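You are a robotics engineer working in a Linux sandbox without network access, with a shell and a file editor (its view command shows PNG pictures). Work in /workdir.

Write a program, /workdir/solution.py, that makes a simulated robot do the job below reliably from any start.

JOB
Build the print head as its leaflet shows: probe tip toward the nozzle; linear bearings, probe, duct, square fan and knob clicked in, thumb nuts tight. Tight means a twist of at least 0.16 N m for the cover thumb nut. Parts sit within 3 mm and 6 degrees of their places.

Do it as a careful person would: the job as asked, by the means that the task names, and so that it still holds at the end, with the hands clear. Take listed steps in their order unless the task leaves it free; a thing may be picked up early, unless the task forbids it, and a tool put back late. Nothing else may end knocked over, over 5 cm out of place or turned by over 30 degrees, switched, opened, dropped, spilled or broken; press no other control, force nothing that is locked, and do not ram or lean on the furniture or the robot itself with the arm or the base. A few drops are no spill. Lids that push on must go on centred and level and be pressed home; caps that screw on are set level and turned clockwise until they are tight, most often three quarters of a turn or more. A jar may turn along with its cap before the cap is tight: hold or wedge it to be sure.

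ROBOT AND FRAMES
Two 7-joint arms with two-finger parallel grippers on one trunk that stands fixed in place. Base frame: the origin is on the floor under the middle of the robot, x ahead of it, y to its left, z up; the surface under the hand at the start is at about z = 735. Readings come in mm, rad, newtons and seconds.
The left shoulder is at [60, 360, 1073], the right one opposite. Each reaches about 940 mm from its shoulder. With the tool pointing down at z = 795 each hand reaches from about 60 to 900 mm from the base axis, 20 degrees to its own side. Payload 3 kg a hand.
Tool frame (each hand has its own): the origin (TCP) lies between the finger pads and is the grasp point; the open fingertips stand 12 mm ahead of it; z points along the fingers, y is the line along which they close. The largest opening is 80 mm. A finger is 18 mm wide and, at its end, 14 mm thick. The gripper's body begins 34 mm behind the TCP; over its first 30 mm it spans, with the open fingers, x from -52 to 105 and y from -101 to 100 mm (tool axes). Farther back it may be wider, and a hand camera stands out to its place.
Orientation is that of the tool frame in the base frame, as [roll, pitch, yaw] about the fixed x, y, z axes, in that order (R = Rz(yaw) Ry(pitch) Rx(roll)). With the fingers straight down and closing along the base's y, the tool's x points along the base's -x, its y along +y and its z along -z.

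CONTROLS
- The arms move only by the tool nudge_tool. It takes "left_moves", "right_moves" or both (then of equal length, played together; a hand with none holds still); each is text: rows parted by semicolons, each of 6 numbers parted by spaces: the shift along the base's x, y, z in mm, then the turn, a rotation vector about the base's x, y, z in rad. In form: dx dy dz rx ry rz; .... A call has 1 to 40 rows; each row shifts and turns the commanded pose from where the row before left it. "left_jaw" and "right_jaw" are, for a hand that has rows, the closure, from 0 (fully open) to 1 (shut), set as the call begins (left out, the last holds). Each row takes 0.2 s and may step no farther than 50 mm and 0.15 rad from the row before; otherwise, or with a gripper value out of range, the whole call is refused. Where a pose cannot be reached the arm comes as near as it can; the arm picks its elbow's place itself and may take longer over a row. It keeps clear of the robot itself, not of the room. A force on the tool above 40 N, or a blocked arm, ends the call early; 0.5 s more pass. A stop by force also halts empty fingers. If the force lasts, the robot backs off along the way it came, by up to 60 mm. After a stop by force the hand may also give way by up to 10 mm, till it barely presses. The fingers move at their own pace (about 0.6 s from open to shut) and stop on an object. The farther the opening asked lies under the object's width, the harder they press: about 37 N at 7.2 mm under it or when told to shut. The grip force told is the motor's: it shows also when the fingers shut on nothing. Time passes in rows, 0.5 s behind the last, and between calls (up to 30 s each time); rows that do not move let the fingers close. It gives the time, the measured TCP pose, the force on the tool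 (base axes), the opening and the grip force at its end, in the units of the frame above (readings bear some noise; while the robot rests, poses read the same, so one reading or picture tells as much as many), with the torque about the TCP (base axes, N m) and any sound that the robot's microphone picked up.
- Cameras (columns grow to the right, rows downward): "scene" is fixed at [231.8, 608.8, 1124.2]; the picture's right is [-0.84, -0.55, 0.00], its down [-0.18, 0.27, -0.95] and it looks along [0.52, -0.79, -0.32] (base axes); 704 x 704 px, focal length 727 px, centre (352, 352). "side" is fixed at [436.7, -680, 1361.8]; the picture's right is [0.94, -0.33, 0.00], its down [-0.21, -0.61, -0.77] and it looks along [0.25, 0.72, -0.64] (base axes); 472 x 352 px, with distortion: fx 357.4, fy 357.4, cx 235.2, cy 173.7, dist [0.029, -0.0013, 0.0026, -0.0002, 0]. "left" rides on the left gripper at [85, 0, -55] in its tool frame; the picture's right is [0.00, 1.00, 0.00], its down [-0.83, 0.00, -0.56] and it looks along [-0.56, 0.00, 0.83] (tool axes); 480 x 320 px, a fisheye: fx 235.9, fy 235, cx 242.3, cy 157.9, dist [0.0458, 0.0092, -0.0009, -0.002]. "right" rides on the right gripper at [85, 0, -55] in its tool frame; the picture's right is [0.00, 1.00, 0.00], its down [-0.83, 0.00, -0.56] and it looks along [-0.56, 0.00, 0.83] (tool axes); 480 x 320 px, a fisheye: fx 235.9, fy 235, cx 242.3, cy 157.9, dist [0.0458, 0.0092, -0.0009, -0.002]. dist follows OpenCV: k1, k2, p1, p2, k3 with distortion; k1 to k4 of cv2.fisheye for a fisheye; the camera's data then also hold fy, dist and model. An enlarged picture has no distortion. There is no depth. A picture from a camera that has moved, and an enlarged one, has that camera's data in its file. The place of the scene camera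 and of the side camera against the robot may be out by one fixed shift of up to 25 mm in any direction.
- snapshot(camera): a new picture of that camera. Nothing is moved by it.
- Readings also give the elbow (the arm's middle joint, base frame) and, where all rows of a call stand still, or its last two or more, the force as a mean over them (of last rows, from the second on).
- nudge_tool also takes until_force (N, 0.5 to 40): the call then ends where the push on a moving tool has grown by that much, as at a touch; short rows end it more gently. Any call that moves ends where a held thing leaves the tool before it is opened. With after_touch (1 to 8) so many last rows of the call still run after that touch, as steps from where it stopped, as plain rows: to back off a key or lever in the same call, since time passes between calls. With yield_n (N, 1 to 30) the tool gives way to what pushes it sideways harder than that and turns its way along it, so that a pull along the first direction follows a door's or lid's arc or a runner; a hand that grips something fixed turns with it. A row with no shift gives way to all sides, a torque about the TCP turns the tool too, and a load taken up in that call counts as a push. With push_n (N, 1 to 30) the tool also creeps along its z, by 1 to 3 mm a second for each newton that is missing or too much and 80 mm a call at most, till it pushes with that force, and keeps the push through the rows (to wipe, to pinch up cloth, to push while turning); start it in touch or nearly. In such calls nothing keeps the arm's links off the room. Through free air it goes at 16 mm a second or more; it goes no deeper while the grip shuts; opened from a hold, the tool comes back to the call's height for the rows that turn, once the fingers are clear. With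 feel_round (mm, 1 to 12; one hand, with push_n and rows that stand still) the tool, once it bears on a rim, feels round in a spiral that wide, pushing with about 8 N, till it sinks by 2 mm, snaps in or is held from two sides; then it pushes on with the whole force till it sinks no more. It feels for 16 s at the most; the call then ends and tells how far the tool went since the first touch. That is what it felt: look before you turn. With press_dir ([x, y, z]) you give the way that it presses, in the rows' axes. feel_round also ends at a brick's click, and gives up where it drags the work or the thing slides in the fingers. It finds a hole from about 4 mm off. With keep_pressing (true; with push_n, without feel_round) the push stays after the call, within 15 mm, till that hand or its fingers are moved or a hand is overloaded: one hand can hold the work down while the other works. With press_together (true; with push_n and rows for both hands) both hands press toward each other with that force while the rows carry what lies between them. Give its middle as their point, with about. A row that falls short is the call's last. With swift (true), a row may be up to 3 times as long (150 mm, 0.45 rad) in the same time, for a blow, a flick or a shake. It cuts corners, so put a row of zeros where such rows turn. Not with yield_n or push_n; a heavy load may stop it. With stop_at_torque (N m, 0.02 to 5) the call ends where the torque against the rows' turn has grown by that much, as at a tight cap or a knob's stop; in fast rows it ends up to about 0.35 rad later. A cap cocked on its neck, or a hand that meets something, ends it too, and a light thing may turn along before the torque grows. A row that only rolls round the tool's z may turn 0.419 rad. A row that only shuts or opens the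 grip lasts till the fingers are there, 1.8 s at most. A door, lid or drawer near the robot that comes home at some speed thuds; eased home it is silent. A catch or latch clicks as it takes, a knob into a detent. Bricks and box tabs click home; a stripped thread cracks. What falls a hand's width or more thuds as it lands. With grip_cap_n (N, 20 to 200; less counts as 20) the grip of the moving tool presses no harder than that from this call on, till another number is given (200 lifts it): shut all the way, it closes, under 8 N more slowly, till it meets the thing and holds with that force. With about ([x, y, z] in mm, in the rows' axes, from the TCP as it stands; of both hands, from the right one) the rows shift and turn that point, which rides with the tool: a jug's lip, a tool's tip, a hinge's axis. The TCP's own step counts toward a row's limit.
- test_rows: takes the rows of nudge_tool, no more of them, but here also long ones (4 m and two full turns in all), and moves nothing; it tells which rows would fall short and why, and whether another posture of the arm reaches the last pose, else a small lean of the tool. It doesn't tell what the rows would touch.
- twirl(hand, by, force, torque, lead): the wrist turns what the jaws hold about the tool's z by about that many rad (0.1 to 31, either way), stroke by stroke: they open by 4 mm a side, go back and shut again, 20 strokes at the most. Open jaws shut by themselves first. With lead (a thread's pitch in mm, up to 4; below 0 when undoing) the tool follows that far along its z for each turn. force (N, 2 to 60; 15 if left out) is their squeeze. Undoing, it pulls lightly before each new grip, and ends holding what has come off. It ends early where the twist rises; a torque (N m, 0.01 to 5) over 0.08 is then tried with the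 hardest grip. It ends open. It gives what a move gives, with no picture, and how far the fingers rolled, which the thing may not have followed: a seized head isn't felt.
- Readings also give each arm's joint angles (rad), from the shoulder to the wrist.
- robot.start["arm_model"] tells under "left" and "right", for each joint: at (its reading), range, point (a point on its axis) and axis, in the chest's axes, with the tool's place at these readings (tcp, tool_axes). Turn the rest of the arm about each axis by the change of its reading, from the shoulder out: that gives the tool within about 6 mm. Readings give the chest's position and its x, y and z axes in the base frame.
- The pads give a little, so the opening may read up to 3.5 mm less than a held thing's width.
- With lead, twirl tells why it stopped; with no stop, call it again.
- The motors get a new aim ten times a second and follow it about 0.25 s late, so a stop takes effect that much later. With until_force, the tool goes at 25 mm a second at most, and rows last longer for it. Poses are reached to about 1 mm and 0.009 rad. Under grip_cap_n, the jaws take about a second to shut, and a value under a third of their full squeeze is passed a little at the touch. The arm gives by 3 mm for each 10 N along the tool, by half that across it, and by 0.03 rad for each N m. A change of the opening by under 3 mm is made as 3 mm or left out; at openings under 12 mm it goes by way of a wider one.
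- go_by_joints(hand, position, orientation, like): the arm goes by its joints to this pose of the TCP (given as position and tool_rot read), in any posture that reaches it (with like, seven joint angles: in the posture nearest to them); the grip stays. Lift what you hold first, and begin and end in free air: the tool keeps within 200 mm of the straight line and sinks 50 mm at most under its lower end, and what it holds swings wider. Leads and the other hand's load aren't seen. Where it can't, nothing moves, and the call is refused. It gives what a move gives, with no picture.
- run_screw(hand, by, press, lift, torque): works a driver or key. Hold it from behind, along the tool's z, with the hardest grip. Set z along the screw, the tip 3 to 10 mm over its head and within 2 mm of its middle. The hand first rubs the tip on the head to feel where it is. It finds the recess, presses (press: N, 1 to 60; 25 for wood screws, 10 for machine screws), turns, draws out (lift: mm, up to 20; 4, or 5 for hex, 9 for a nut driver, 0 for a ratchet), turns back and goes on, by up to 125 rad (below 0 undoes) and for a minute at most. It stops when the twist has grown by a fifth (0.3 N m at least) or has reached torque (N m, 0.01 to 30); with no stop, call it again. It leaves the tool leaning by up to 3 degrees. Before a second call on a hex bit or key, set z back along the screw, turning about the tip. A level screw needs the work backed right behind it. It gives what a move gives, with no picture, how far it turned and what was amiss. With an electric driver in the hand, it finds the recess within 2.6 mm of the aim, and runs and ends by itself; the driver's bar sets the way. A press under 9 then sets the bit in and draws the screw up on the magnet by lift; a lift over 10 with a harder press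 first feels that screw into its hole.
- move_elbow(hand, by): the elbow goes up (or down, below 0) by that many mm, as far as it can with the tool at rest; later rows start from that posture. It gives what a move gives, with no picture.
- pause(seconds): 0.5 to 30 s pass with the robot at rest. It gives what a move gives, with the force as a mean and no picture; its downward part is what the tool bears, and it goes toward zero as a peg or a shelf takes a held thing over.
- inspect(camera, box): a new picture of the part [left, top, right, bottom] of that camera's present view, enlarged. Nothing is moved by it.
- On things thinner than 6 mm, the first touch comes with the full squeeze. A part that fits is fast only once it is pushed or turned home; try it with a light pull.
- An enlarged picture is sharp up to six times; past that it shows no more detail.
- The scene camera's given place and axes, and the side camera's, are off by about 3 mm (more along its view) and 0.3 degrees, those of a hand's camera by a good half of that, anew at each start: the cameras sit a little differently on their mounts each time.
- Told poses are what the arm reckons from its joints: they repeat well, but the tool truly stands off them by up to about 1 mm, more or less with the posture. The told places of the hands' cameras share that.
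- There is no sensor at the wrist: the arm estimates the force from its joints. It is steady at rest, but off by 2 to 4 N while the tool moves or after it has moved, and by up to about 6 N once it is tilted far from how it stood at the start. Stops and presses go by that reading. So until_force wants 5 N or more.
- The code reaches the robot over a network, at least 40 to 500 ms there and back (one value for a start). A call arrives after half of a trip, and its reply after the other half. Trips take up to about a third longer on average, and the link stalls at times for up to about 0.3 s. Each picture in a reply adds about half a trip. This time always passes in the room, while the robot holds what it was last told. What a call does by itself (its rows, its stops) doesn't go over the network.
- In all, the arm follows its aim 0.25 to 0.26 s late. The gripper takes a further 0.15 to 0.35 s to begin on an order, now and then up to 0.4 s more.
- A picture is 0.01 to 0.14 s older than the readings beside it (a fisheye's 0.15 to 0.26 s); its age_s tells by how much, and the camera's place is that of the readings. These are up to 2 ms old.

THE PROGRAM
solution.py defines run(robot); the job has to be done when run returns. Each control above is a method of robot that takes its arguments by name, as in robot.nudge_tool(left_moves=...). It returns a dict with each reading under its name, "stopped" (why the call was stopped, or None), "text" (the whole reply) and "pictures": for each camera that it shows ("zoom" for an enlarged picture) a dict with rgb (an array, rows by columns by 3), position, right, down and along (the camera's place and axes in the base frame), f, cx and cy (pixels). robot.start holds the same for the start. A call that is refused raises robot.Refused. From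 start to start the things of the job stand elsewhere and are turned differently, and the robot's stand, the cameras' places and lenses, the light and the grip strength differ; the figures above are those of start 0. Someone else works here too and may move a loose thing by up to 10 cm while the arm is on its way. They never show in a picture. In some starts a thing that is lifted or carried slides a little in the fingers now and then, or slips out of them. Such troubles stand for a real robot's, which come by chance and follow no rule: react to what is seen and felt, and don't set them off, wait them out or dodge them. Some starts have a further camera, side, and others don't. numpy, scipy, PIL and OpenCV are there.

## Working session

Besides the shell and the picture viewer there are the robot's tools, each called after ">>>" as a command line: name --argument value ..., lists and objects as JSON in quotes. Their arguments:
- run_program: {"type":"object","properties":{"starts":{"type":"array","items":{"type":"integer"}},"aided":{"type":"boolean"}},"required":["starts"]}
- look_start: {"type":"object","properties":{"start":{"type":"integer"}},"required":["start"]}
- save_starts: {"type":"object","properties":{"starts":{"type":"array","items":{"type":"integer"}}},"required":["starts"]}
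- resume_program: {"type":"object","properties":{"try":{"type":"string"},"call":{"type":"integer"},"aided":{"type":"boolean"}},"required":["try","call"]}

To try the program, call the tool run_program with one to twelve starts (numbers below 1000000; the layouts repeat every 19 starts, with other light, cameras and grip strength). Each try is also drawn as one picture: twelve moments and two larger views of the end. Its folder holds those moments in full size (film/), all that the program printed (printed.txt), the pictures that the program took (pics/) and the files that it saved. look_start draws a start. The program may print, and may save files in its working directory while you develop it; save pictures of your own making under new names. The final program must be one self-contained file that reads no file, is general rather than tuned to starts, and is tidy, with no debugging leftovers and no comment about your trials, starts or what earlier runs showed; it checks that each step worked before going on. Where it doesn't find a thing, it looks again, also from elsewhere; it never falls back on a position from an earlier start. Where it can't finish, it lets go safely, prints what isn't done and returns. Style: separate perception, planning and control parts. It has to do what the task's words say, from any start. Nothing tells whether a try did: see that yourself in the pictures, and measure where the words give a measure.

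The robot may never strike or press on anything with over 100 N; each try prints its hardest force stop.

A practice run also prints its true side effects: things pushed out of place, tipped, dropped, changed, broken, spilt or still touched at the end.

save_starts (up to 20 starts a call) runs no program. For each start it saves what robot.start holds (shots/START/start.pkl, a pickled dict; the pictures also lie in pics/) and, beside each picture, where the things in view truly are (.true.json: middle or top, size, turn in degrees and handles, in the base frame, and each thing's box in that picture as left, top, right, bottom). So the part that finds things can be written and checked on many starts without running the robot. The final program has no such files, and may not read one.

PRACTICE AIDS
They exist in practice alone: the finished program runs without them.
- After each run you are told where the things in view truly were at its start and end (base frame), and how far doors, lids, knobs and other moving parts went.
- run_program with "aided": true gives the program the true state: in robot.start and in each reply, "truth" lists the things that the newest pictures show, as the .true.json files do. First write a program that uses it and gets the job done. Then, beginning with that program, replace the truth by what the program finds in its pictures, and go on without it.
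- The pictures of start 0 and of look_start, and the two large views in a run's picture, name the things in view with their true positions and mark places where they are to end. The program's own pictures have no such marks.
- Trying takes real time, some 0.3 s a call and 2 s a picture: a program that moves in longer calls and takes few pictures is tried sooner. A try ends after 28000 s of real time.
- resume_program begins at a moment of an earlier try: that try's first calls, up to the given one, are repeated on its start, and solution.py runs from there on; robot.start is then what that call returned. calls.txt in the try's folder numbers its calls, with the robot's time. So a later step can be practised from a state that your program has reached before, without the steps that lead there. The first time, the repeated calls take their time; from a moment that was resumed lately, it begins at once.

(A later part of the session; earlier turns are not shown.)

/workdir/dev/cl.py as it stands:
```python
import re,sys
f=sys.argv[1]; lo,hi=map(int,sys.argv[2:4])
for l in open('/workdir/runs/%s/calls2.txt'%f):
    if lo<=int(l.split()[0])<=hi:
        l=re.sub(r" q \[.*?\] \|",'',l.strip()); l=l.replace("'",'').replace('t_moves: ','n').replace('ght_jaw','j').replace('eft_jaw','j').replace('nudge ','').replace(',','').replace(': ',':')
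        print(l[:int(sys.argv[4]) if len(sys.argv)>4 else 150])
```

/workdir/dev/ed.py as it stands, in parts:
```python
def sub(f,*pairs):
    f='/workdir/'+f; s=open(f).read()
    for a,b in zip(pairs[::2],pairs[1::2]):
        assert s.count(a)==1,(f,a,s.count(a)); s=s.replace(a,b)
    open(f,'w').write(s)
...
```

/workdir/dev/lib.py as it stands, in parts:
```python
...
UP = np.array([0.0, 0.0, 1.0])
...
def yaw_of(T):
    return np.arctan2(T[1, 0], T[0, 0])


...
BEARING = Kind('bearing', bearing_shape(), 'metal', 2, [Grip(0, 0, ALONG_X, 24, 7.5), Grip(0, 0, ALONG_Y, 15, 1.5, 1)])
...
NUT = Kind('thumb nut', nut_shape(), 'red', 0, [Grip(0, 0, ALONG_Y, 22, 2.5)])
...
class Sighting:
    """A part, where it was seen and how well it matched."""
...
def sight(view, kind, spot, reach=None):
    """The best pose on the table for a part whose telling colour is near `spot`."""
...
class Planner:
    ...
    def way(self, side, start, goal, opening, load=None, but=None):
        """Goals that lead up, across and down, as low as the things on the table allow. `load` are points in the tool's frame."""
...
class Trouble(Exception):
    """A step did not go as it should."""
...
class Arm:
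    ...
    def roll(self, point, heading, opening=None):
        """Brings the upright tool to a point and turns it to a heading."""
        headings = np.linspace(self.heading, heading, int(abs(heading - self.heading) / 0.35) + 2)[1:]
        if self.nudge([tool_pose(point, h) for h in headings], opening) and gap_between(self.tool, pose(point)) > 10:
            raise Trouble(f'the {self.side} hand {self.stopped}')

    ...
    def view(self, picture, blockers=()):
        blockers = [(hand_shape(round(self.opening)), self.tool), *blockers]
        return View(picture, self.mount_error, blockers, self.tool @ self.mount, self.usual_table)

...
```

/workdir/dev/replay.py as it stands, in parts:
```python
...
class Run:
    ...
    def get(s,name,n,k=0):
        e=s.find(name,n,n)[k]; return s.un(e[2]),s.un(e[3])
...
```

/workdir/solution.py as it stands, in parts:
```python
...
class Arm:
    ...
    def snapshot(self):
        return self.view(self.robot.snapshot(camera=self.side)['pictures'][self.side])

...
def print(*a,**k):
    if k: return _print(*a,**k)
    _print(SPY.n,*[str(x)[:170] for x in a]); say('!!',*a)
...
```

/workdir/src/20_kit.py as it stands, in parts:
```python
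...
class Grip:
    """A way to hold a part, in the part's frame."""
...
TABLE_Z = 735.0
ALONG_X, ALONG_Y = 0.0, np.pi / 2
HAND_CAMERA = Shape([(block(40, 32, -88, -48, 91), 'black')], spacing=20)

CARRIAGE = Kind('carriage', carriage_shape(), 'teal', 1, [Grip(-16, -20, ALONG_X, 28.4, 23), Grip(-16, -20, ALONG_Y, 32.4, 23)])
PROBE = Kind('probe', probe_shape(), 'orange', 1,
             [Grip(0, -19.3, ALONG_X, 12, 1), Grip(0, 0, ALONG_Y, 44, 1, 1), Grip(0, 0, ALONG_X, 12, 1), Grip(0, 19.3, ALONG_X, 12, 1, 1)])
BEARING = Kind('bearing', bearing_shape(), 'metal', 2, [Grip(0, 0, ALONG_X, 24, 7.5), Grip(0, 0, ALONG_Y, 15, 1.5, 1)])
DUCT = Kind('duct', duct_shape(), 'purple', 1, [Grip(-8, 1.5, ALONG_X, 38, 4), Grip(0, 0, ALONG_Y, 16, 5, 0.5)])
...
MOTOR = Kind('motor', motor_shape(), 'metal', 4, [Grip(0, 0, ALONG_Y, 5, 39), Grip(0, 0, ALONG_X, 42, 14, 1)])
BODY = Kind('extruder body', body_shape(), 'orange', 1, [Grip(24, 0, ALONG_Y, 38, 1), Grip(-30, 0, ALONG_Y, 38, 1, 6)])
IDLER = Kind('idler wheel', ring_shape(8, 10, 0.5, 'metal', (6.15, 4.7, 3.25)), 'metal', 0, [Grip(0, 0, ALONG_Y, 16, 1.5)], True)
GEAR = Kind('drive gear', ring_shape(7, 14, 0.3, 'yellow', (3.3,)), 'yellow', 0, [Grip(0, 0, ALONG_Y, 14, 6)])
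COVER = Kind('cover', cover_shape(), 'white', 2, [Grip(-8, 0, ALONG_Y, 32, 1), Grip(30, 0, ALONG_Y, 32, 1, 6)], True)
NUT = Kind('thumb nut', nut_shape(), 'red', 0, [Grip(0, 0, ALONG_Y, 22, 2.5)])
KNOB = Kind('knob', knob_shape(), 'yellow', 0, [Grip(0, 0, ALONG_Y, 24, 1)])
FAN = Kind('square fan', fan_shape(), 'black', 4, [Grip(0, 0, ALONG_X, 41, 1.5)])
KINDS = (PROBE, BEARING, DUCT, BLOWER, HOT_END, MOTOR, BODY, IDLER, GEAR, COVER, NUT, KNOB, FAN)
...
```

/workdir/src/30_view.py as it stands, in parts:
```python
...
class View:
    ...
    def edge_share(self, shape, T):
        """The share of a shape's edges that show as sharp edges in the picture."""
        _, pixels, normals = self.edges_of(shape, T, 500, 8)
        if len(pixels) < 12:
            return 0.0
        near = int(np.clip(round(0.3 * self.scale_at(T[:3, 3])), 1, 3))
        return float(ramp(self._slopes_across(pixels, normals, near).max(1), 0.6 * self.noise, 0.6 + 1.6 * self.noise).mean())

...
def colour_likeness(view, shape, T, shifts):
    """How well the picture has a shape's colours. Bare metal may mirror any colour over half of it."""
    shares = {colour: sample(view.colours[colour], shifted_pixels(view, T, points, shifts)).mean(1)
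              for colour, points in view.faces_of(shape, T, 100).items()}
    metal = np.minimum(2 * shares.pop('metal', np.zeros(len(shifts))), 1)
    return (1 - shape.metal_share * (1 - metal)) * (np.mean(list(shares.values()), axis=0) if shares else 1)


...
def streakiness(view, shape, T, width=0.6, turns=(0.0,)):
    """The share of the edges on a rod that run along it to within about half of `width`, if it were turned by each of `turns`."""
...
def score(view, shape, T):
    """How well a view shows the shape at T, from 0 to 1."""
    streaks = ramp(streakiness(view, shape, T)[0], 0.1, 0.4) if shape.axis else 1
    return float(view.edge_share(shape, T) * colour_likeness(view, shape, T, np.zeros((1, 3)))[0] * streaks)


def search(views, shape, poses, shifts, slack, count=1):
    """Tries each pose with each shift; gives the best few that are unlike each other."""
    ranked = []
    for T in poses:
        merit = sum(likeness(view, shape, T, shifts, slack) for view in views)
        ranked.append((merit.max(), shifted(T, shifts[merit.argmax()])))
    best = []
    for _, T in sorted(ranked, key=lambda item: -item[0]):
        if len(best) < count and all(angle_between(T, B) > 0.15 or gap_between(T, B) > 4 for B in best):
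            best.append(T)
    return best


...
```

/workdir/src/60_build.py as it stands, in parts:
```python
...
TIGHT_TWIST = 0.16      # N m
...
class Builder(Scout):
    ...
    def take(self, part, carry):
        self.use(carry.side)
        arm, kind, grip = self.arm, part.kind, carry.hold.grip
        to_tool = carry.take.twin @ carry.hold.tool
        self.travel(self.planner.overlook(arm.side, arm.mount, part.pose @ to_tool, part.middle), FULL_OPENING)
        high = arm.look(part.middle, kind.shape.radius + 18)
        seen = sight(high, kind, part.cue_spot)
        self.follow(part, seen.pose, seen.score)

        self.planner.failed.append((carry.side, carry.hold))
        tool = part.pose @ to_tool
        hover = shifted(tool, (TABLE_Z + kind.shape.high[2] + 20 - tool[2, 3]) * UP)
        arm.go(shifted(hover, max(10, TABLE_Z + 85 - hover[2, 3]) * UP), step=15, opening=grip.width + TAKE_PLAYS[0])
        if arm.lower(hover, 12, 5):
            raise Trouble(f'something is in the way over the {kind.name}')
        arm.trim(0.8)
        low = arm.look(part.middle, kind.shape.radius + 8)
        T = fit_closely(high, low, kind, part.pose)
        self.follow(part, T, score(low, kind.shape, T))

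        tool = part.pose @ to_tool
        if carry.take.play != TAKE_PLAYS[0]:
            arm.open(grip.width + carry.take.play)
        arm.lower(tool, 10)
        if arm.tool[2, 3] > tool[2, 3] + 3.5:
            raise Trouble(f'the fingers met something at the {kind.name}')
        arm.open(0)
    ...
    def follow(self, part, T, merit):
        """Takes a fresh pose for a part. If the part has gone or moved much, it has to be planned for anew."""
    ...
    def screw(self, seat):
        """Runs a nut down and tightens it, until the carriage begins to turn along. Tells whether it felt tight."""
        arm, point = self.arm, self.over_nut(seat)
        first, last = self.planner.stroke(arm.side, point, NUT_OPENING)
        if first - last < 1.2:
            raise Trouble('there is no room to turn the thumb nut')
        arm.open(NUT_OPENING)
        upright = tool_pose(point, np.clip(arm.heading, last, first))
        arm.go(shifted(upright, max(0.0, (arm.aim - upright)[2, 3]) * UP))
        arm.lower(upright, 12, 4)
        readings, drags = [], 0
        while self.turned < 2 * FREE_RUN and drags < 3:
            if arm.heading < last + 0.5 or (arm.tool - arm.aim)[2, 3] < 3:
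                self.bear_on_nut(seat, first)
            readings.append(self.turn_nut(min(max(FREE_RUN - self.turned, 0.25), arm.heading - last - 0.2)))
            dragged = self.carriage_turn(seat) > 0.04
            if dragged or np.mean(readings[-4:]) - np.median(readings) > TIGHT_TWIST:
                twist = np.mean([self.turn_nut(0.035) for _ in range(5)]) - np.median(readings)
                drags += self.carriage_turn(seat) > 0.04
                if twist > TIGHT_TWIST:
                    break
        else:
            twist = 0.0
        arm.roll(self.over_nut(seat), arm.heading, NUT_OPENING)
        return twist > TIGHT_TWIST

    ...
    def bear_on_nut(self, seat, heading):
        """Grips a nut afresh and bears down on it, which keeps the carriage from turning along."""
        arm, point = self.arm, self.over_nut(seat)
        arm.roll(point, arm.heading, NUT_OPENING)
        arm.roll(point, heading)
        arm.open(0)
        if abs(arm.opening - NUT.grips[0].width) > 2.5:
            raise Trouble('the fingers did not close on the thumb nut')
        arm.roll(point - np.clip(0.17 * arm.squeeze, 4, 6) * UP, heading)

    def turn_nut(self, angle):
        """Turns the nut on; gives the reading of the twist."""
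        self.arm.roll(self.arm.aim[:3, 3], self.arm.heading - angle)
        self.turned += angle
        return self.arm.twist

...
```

```bash
cd /workdir/dev; python3 cl.py 033_start77 392 430 120 | grep -v inspect; cat > x_push.py <<'E'
import numpy as np
def run(robot):
    side='left' if robot.start['left_grip_width']<40 else 'right'
    def row(dz,rz): return robot.nudge_tool(**{side+'_moves':'0 0 %f 0 0 %f'%(dz,rz)})
    def truth():
        t=robot.snapshot(camera=side)['truth']
        c=[e for e in t if 'carriage' in e['name']][0]; n=[e for e in t if 'nut' in e['name'] and e['centre'][2]>780][0]
        return 'car %.1f nut-car %.1f'%(c['yaw'],(n['yaw']-c['yaw'])%360)
    z0=robot.start[side+'_position'][2]
    print(side,truth())
    for extra in (0,2,2,2,2):
        row(-extra,0)
        R=[row(0,-0.035) for _ in range(7)]
        print('extra',extra,'Mz %.2f'%np.mean([r[side+'_moment'][2] for r in R]),'Fz',[round(r[side+'_force'][2]) for r in R],'slid %.1f %.1f'%(z0-R[0][side+'_position'][2],z0-R[-1][side+'_position'][2]),'w',R[-1][side+'_grip_width'],R[-1][side+'_gripper_force'],truth(),[r['heard'] for r in R if r.get('heard')])
E
cp x_push.py ../solution.py
```

```text
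392 t837 r {n14} [612.6 -5.1 807.4] F [-0.4 0.2 8.0] Mz 0.0 w 21.4 28.0
394 t839 r {n1} [612.6 -5.2 807.4] F [0.1 1.2 8.8] Mz 0.05 w 21.4 28.1
396 t842 r {j:0.6 n1} [612.2 -5.5 808.0] F [0.4 0.2 1.2] Mz 0.02 w 32.3 0.0
397 t846 r {n14} [612.3 -5.4 807.7] F [-0.4 1.4 0.2] Mz 0.11 w 32.3 0.0
398 t848 r {j:1.0 n1} [612.6 -5.6 807.8] F [-0.1 1.4 0.1] Mz 0.06 w 21.4 27.8
399 t849 r {n1} [612.7 -5.5 807.8] F [-2.4 -0.8 8.5] Mz 0.1 w 21.4 28.0
400 t850 r {n1} [613.0 -5.5 807.7] F [-3.2 -2.2 6.9] Mz 0.04 w 21.4 28.0
402 t852 r {n1} [613.2 -5.1 807.7] F [-0.2 -2.3 8.0] Mz 0.05 w 21.4 28.2
404 t854 r {n1} [613.2 -5.1 807.6] F [1.3 0.1 7.0] Mz 0.05 w 21.4 28.5
406 t857 r {n1} [613.2 -5.2 807.5] F [1.3 0.1 7.0] Mz 0.02 w 21.4 28.3
408 t859 r {n1} [613.1 -5.2 807.4] F [0.9 -0.9 7.1] Mz 0.03 w 21.4 28.4
410 t862 r {n1} [613.1 -5.3 807.3] F [-1.4 -1.0 8.9] Mz 0.04 w 21.4 27.7
412 t864 r {n1} [613.1 -5.3 807.3] F [1.8 -0.5 7.4] Mz 0.02 w 21.4 28.4
414 t866 r {n1} [613.1 -5.2 807.2] F [-1.9 -2.3 8.9] Mz 0.05 w 21.4 28.2
416 t869 r {n1} [612.9 -5.1 807.1] F [-0.6 -0.5 8.9] Mz 0.1 w 21.4 28.3
418 t871 r {n1} [612.9 -5.1 807.1] F [-1.5 0.3 7.8] Mz 0.03 w 21.4 28.2
420 t874 r {n1} [612.9 -5.1 807.1] F [-1.4 0.9 8.9] Mz 0.28 w 21.4 27.9
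422 t876 r {n1} [612.8 -5.1 807.0] F [-2.1 1.0 9.1] Mz 0.02 w 21.4 27.7
424 t878 r {n1} [613.0 -5.1 806.8] F [1.2 0.6 6.6] Mz 0.21 w 21.4 28.2
426 t881 r {n1} [612.4 -5.0 806.8] F [-1.2 1.3 4.6] Mz 0.09 w 21.4 27.6
428 t883 r {n1} [612.8 -5.2 806.8] F [-2.2 -0.7 7.6] Mz 0.02 w 21.4 27.8
429 t884 r {n1} [612.7 -5.6 806.7] F [-1.1 0.4 5.5] Mz 0.11 w 21.4 28.0
430 t886 r {n1} [612.9 -5.3 806.7] F [0.7 -0.3 5.0] Mz 0.09 w 21.4 28.3
```

>>> resume_program --try "033_start77" --call 426 --aided true

```text
start 77: the program ran to its end; ended at 936 s after 46 calls; force stops 0; side effects: ph nut1 is still touched; picture: runs/034_start77/film.png
truly, at the start (base frame, mm): head carriage middle [554.0, 3.0, 767.0], turned -166.0 degrees; extruder motor middle [562.0, 244.0, 763.0], turned 95.0 degrees; extruder body middle [725.0, 222.0, 744.0], turned 79.0 degrees; drive gear middle [675.0, -88.0, 742.0], turned -151.0 degrees; idler wheel middle [401.0, 45.0, 740.0], turned -19.0 degrees; extruder cover middle [444.0, 239.0, 738.0], turned 77.0 degrees; hot end middle [683.0, 86.0, 743.0], turned 16.0 degrees; round blower middle [636.0, -209.0, 742.0], turned -4.0 degrees; cover thumb nut middle [528.0, -123.0, 741.0], turned -118.0 degrees; cover thumb nut middle [436.0, -54.0, 741.0], turned -180.0 degrees; feed knob middle [619.0, 186.0, 740.0], turned -78.0 degrees; square fan middle [737.0, -208.0, 740.0], turned -74.0 degrees; air duct middle [624.0, -124.0, 746.0], turned -65.0 degrees; bed probe middle [570.0, -300.0, 741.0], turned -56.0 degrees; linear bearing middle [591.0, 125.0, 742.0], turned 124.0 degrees; linear bearing middle [741.0, 3.0, 742.0], turned 92.0 degrees
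truly, at the end (base frame, mm): head carriage middle [571.0, 29.0, 767.0], turned 165.0 degrees; extruder motor middle [573.0, 6.0, 769.0], turned 75.0 degrees; extruder body middle [573.0, 6.0, 774.0], turned 165.0 degrees; drive gear middle [573.0, 6.0, 774.0], turned 64.0 degrees; idler wheel middle [589.0, 2.0, 776.0], turned -45.0 degrees; extruder cover middle [574.0, 6.0, 786.0], turned -15.0 degrees; hot end middle [594.0, 57.0, 773.0], turned 165.0 degrees; round blower middle [545.0, 68.0, 748.0], turned 166.0 degrees; cover thumb nut middle [528.0, -123.0, 741.0], turned -118.0 degrees; cover thumb nut middle [614.0, -5.0, 796.0], turned 74.0 degrees; feed knob middle [619.0, 186.0, 740.0], turned -78.0 degrees; square fan middle [737.0, -208.0, 740.0], turned -74.0 degrees; air duct middle [575.0, 96.0, 753.0], turned 166.0 degrees; bed probe middle [629.0, 51.0, 755.0], turned 165.0 degrees; linear bearing middle [592.0, -41.0, 748.0], turned 166.0 degrees; linear bearing middle [534.0, -26.0, 748.0], turned -15.0 degrees
right car -178.0 nut-car 281.0
extra 0 Mz 0.25 Fz [6, 4, 4, 4, 4, 4, 5] slid 0.0 0.3 w 21.4 27.9 car 170.0 nut-car 279.0 []
extra 2 Mz 0.39 Fz [9, 9, 9, 9, 10, 8, 9] slid 0.1 0.4 w 21.4 27.9 car 166.0 nut-car 272.0 []
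extra 2 Mz 0.27 Fz [13, 14, 11, 11, 12, 11, 11] slid 0.6 1.7 w 21.8 28.1 car 166.0 nut-car 270.0 []
extra 2 Mz 0.12 Fz [12, 11, 13, 11, 12, 11, 10] slid 2.1 3.2 w 21.4 27.9 car 166.0 nut-car 270.0 []
extra 2 Mz 0.31 Fz [12, 14, 13, 12, 11, 12, 11] slid 3.5 4.4 w 21.8 28.2 car 165.0 nut-car 269.0 []
```

```bash
cd /workdir/dev; python3 - <<'E'
from ed import *
sub('src/60_build.py',
"(arm.tool - arm.aim)[2, 3] < 3:","(arm.tool - arm.aim)[2, 3] < 4:",
"""            if dragged or np.mean(readings[-4:]) - np.median(readings) > TIGHT_TWIST:
                twist = np.mean([self.turn_nut(0.035) for _ in range(5)]) - np.median(readings)
""","""            running_free = np.median(readings[:-4] or readings)
            if dragged or np.mean(readings[-4:]) - running_free > TIGHT_TWIST:
                twist = np.mean([self.turn_nut(0.035) for _ in range(5)]) - running_free
""",
"""            raise Trouble('the fingers did not close on the thumb nut')
        arm.roll(point - np.clip(0.17 * arm.squeeze, 4, 6) * UP, heading)
""","""            self.lost, self.delivered = Sighting(NUT, self.bench.carriage @ seat.pose), False
            raise Trouble('the fingers did not close on the thumb nut')
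        arm.roll(point - np.clip(0.28 * arm.squeeze, 6, 8.5) * UP, heading)
""")
E
cd ..; dev/build.sh dev/x_log.py; grep -H "passed its limit" runs/033_*/calls2.txt | cut -c1-170; cd dev; ./lg.sh 033_start80 592 612 | cut -c1-110;  ./lg.sh 033_start80 125 152 | cut -c1-110
```

```text
runs/033_start73/calls2.txt:92 t189 nudge r {'l_force': 32.0, 't_moves': 28} [504.0, 144.0, 774.0] F [-0.9, -1.8, -0.1] Mz 0.0 w 0.0 30.5 q [ 0.8  0.8  0.  -1.1] | heard:
runs/033_start74/calls2.txt:391 t687 nudge l {'l_force': 10, 't_moves': 11} [399.7, 232.2, 747.4] F [0.1, -3.1, 0.0] Mz -0.03 w 46.0 0.2 q [ 0.4  0.4 -0.  -1.2] | stopped
runs/033_start80/calls2.txt:604 t1121 nudge r {'ght_jaw': 1.0, 't_moves': 1} [362.5, -314.5, 749.2] F [1.0, -0.9, 2.1] Mz -0.17 w 30.0 0.0 q [ 0.4  0.3 -0.1 -3.4] | stopp
594 fit_flat [-0.3 -0.2 -0.4][ 0.   0.  -0.3] 0.88
594 fit_seated [-0.1  0.6  0. ][1.6 0.  0. ] 0.85
594 > mount ======== knob
594 > take knob [ 362.1 -314.2  740.1] 0.98 v2 right g0 f0 lean -0.15 play 14 cost 0.6
601 lower 12 False [-0.5  0.6 -1.4] ['snap']
602 fit_closely [-0.2 -0.1 -0.4][-0.  0.  0.] 0.97 0.99
603 lower 10 False [ 0.1 -0.2  0.4] ['snap']
604 !! Trying again: the fingers did not close on the knob as they should
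606 > mount ======== knob
606 > take knob [ 362.5 -313.9  739.8] 0.98 v2 right g0 f0 lean 0.15 play 14 cost 0.6
610 lower 12 False [ 0.1 -0.6 -0.6] ['snap']
611 fit_closely [ 0.2 -0.1 -0.5][ 0. -0.  0.] 0.96 0.99
612 lower 10 False [ 0.1 -0.3  0.4] ['snap']
126 > take bearing [ 298.2 -253.3  742.5] 0.95 v2 right g1 f0 lean 0.45 play 14 cost 2.4
130 lower 12 False [-0.7 -0.3  0.3] ['snap']
131 fit_closely [ 0.1 -0.2  1.1][-0.  -0.  -4.1] 0.52 0.33
135 !! Trying again: the bearing is not where it was seen
137 > mount ======== bearing
139 > take bearing [ 298.6 -253.5  742.5] 0.96 v2 right g1 f0 lean 0.30 play 14 cost 2.4
145 !! Trying again: the bearing is not where it was seen
147 > mount ======== bearing
149 > take bearing [ 297.9 -253.3  742.5] 0.96 v2 right g1 f0 lean 0.30 play 14 cost 2.4
```

```bash
cd /workdir/dev; python3 - <<'E'
from ed import *
sub('src/20_kit.py',
"[Grip(0, -19.3, ALONG_X, 12, 1), Grip(0, 0, ALONG_Y, 44, 1, 1), Grip(0, 0, ALONG_X, 12, 1), Grip(0, 19.3, ALONG_X, 12, 1, 1)]",
"[Grip(0, -19.3, ALONG_X, 12, LOW), Grip(0, 0, ALONG_Y, 44, LOW, 1), Grip(0, 0, ALONG_X, 12, LOW), Grip(0, 19.3, ALONG_X, 12, LOW, 1)]",
"15, 1.5, 1)","15, LOW, 1)","38, 1), Grip(-30, 0, ALONG_Y, 38, 1, 6)","38, LOW), Grip(-30, 0, ALONG_Y, 38, LOW, 6)","16, 1.5)","16, LOW)",
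"32, 1), Grip(30, 0, ALONG_Y, 32, 1, 6)","32, LOW), Grip(30, 0, ALONG_Y, 32, LOW, 6)","24, 1)])","24, LOW)])","41, 1.5)","41, LOW)",
"ALONG_X, ALONG_Y = 0.0, np.pi / 2\n","ALONG_X, ALONG_Y = 0.0, np.pi / 2\nLOW = 1.8       # the least height at which the fingertips keep off the table\n")
E
cd ..; dev/build.sh dev/x_log.py; cd dev; grep -h -A4 "> take bearing.* g1 " ../runs/03[23]_*/log.txt | grep -E "take bearing|fit_closely|sight bearing" | cut -c1-100; cat show.py | head -30; python3 show.py 033_start80 131 143
```

```text
99 > take bearing [386.3  63.3 742.5] 0.93 v2 left g1 f0 lean 0.15 play 14 cost 1.5
105 sight bearing 0.97 [386.1  63.2 742.5]
108 fit_closely [-0.  -0.2 -0.2][-0.   0.  -0.4] 0.97 0.79
103 > take bearing [ 675.7 -120.5  742.5] 0.93 v2 right g1 f0 lean 0.45 play 14 cost 3.6
105 sight bearing 0.84 [ 676.3 -121.   742.5]
108 fit_closely [ 0.   0.4 -0.3][ 0.  -0.  -0.4] 0.85 0.56
104 > take bearing [338.1 264.7 742.5] 0.99 v2 left g1 f0 lean 0.15 play 14 cost 2.1
106 sight bearing 0.98 [338.6 265.  742.5]
109 fit_closely [ 0.1 -0.1 -0.3][-0.  -0.   0.6] 0.97 0.94
126 > take bearing [ 298.2 -253.3  742.5] 0.95 v2 right g1 f0 lean 0.45 play 14 cost 2.4
128 sight bearing 0.52 [ 297.3 -253.7  742.5]
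131 fit_closely [ 0.1 -0.2  1.1][-0.  -0.  -4.1] 0.52 0.33
139 > take bearing [ 298.6 -253.5  742.5] 0.96 v2 right g1 f0 lean 0.30 play 14 cost 2.4
141 sight bearing 0.35 [ 298.1 -253.3  742.5]
149 sight bearing 0.96 [ 297.9 -253.3  742.5]
149 > take bearing [ 297.9 -253.3  742.5] 0.96 v2 right g1 f0 lean 0.30 play 14 cost 2.4
151 sight bearing 0.39 [ 297.9 -253.6  742.5]
154 fit_closely [ 0.1  0.2 -0.2][-0.  -0.  -0.6] 0.38 0.80
# show.py RUN n [n...] : draws the fits logged at these calls (raw | overlay)
from replay import *
r=Run(sys.argv[1]); ims=[]; raw='-r' in sys.argv
for n in [int(a) for a in sys.argv[2:] if a!='-r']:
    for e in [e for e in r.log if e[0]==n and e[1] in('fit_held','fit_lying','fit_seated','sight')][-1:] or [e for e in r.log if e[0]==n and e[1] in('fit_flat',)][-1:]:
        a,res=r.un(e[2]),r.un(e[3])
        if e[1]=='fit_held': v,sh,T=a[0],a[1].shape,a[3]@res[0]
        elif e[1]=='sight': v,sh,T=a[0],a[1].shape,res.pose
        else: v,sh,T=a[0][-1],getattr(a[1],'shape',a[1]),getattr(res,'pose',res)
        if raw: ims.append(draw(v,[]))
        ims.append(label(draw(v,[(sh,T,(0,255,255))]),'%d %s'%(n,e[1])))
grid(ims,min(len(ims),4),'/workdir/pics/a.png')Traceback (most recent call last):
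  File "/workdir/dev/show.py", line 12, in <module>
    grid(ims,min(len(ims),4),'/workdir/pics/a.png')
    ~~~~^^^^^^^^^^^^^^^^^^^^^^^^^^^^^^^^^^^^^^^^^^^
  File "/workdir/dev/common.py", line 25, in grid
    h=max(i.shape[0] for i in ims); w=max(i.shape[1] for i in ims); rows=-(-len(ims)//cols)
ValueError: max() iterable argument is empty
```

```bash
cd /workdir/dev; python3 show.py 033_start80 128 141 151; python3 - <<'E'
from replay import *
r=Run('033_start80')
for n in (128,141,151):
    a,res=r.get('sight',n); v=a[0]; sh=BEARING.shape; T=res.pose
    print(n,'edge %.2f colour %.2f streak %.2f'%(v.edge_share(sh,T),colour_likeness(v,sh,T,np.zeros((1,3)))[0],streakiness(v,sh,T)[0]),np.degrees(yaw_of(T)),v.table_colour,v.usual_table)
E
sed -n '/def table_colour/,/def relief/p' ../src/30_view.py | cut -c1-180
```

```text
128 edge 0.87 colour 1.00 streak 0.28 -0.8317971193639188 [124.2  118.99 108.47] [104.81 102.71  96.03]
141 edge 0.95 colour 1.00 streak 0.21 176.34649324999677 [117.09 112.11 102.19] [104.81 102.71  96.03]
151 edge 0.95 colour 1.00 streak 0.22 -7.077198551279488 [114.97 110.06 100.37] [104.81 102.71  96.03]
    def table_colour(self):
        pixels = self.image[::4, ::4].reshape(-1, 3)
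        grey = pixels[(np.ptp(pixels, axis=1) < 0.22 * pixels.max(1)) & (pixels.max(1) > 25)]
        if self.usual_table is None:
            return np.median(grey if len(grey) > 100 else pixels, axis=0) + 0.1
        grey = grey[np.abs(np.log(grey.mean(1) / self.usual_table.mean())) < 0.4]
        return np.median(grey, axis=0) if len(grey) > 0.15 * len(pixels) else self.usual_table

    @cached_property
    def noise(self):
        return max(0.15, np.median(np.linalg.norm(self.image[::3, 2:] - self.image[::3, :-2], axis=2)) / 2)

    @cached_property
    def colours(self):
        """For each colour, how well each pixel has it (0 to 1)."""
        balanced = (self.image / self.table_colour).astype(np.float32)
        hue, saturation, value = cv2.split(cv2.cvtColor(balanced, cv2.COLOR_RGB2HSV))
        lit = ramp(saturation * value, 0.06, 0.14)
        maps = {name: lit * ramp(-np.abs(wrap(hue - middle, 360)), -width - 4, -width + 4) * ramp(saturation, least - 0.08, least + 0.08)
                for name, (middle, width, least) in HUES.items()}
        maps['black'] = ramp(-value, -0.62, -0.48) * (1 - ramp(saturation * value, 0.14, 0.22))
        maps['white'] = ramp(value, 1.05, 1.25) * ramp(-saturation, -0.28, -0.2)
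        maps['plain'] = ramp(-saturation, -0.65, -0.5)
        maps['metal'] = 1 - lit * ramp(saturation, 0.3, 0.45)
        maps['table'] = ramp(-self.relief, -0.8, -0.4) * ramp(-saturation, -0.3, -0.2) * ramp(value, 0.25, 0.4)
        return maps

    @cached_property
    def _edges(self):
        """Each pixel's edge direction as a doubled angle, scaled to 0..1 by how sharp the edge is."""
        dx, dy = (cv2.Sobel(self.image, cv2.CV_32F, *order, scale=1 / 8) for order in ((1, 0), (0, 1)))
        xx, yy, xy = ((a * b).sum(2) for a, b in ((dx, dx), (dy, dy), (dx, dy)))
        ridge = cv2.morphologyEx(np.sqrt(xx + yy), cv2.MORPH_TOPHAT, cv2.getStructuringElement(cv2.MORPH_ELLIPSE, (7, 7)))
        tensor = cv2.GaussianBlur(np.dstack([xx - yy, 2 * xy, xx + yy + 1e-6]), (0, 0), 0.7)
        return tensor[..., :2] / tensor[..., 2:] * ramp(ridge, 0.8 * self.noise, 1.5 + 2.5 * self.noise)[..., None]

    @cached_property
    def relief(self):
```

View /workdir/pics/a.png

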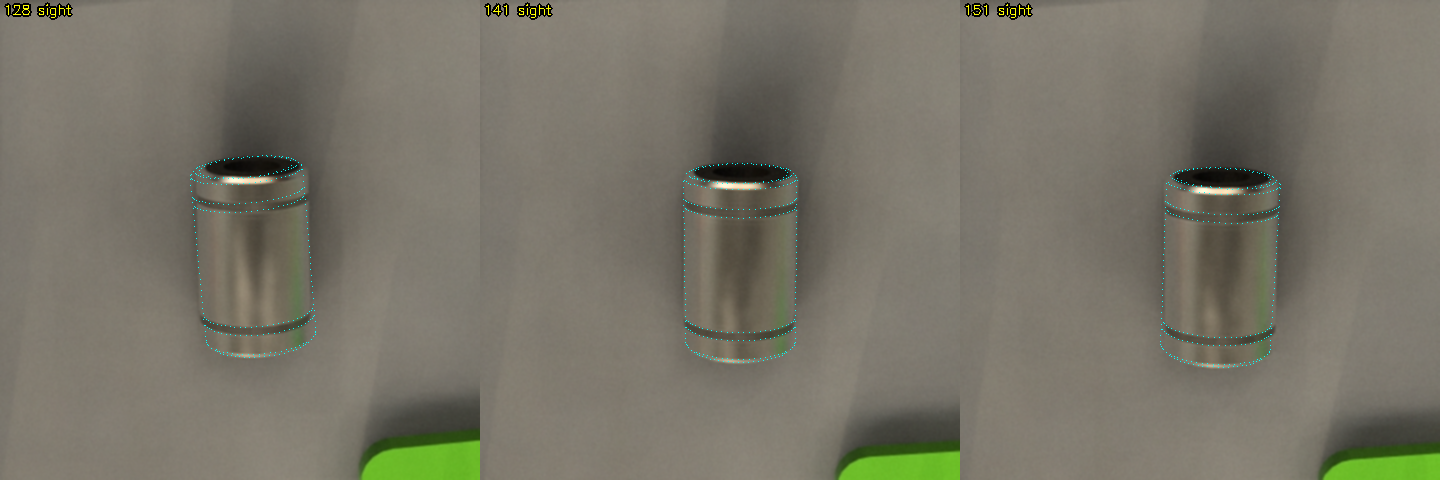

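```bash
cd /workdir/dev; python3 - <<'E'
from ed import *
sub('src/30_view.py',
"def search(views, shape",
'''def presence(view, shape, T):
    """How well a view bears out that a known part is at T. A close match of the edges will do, however the light falls."""
    return max(score(view, shape, T), 0.45 * view.edge_share(shape, T))


def search(views, shape''')
sub('src/60_build.py',
"""        seen = sight(high, kind, part.cue_spot)
        self.follow(part, seen.pose, seen.score)

        self.planner.failed.append((carry.side, carry.hold))
""","""        T = sight(high, kind, part.cue_spot).pose
        self.follow(part, T, presence(high, kind.shape, T))

        # Should this not work out, the part is to be looked at again and held another way.
        part.views = 1
        self.planner.failed.append((carry.side, carry.hold))
""",
"self.follow(part, T, score(low, kind.shape, T))","self.follow(part, T, presence(low, kind.shape, T))")
E
cd ..; dev/build.sh dev/x_log.py
```

```text
(no output)
```

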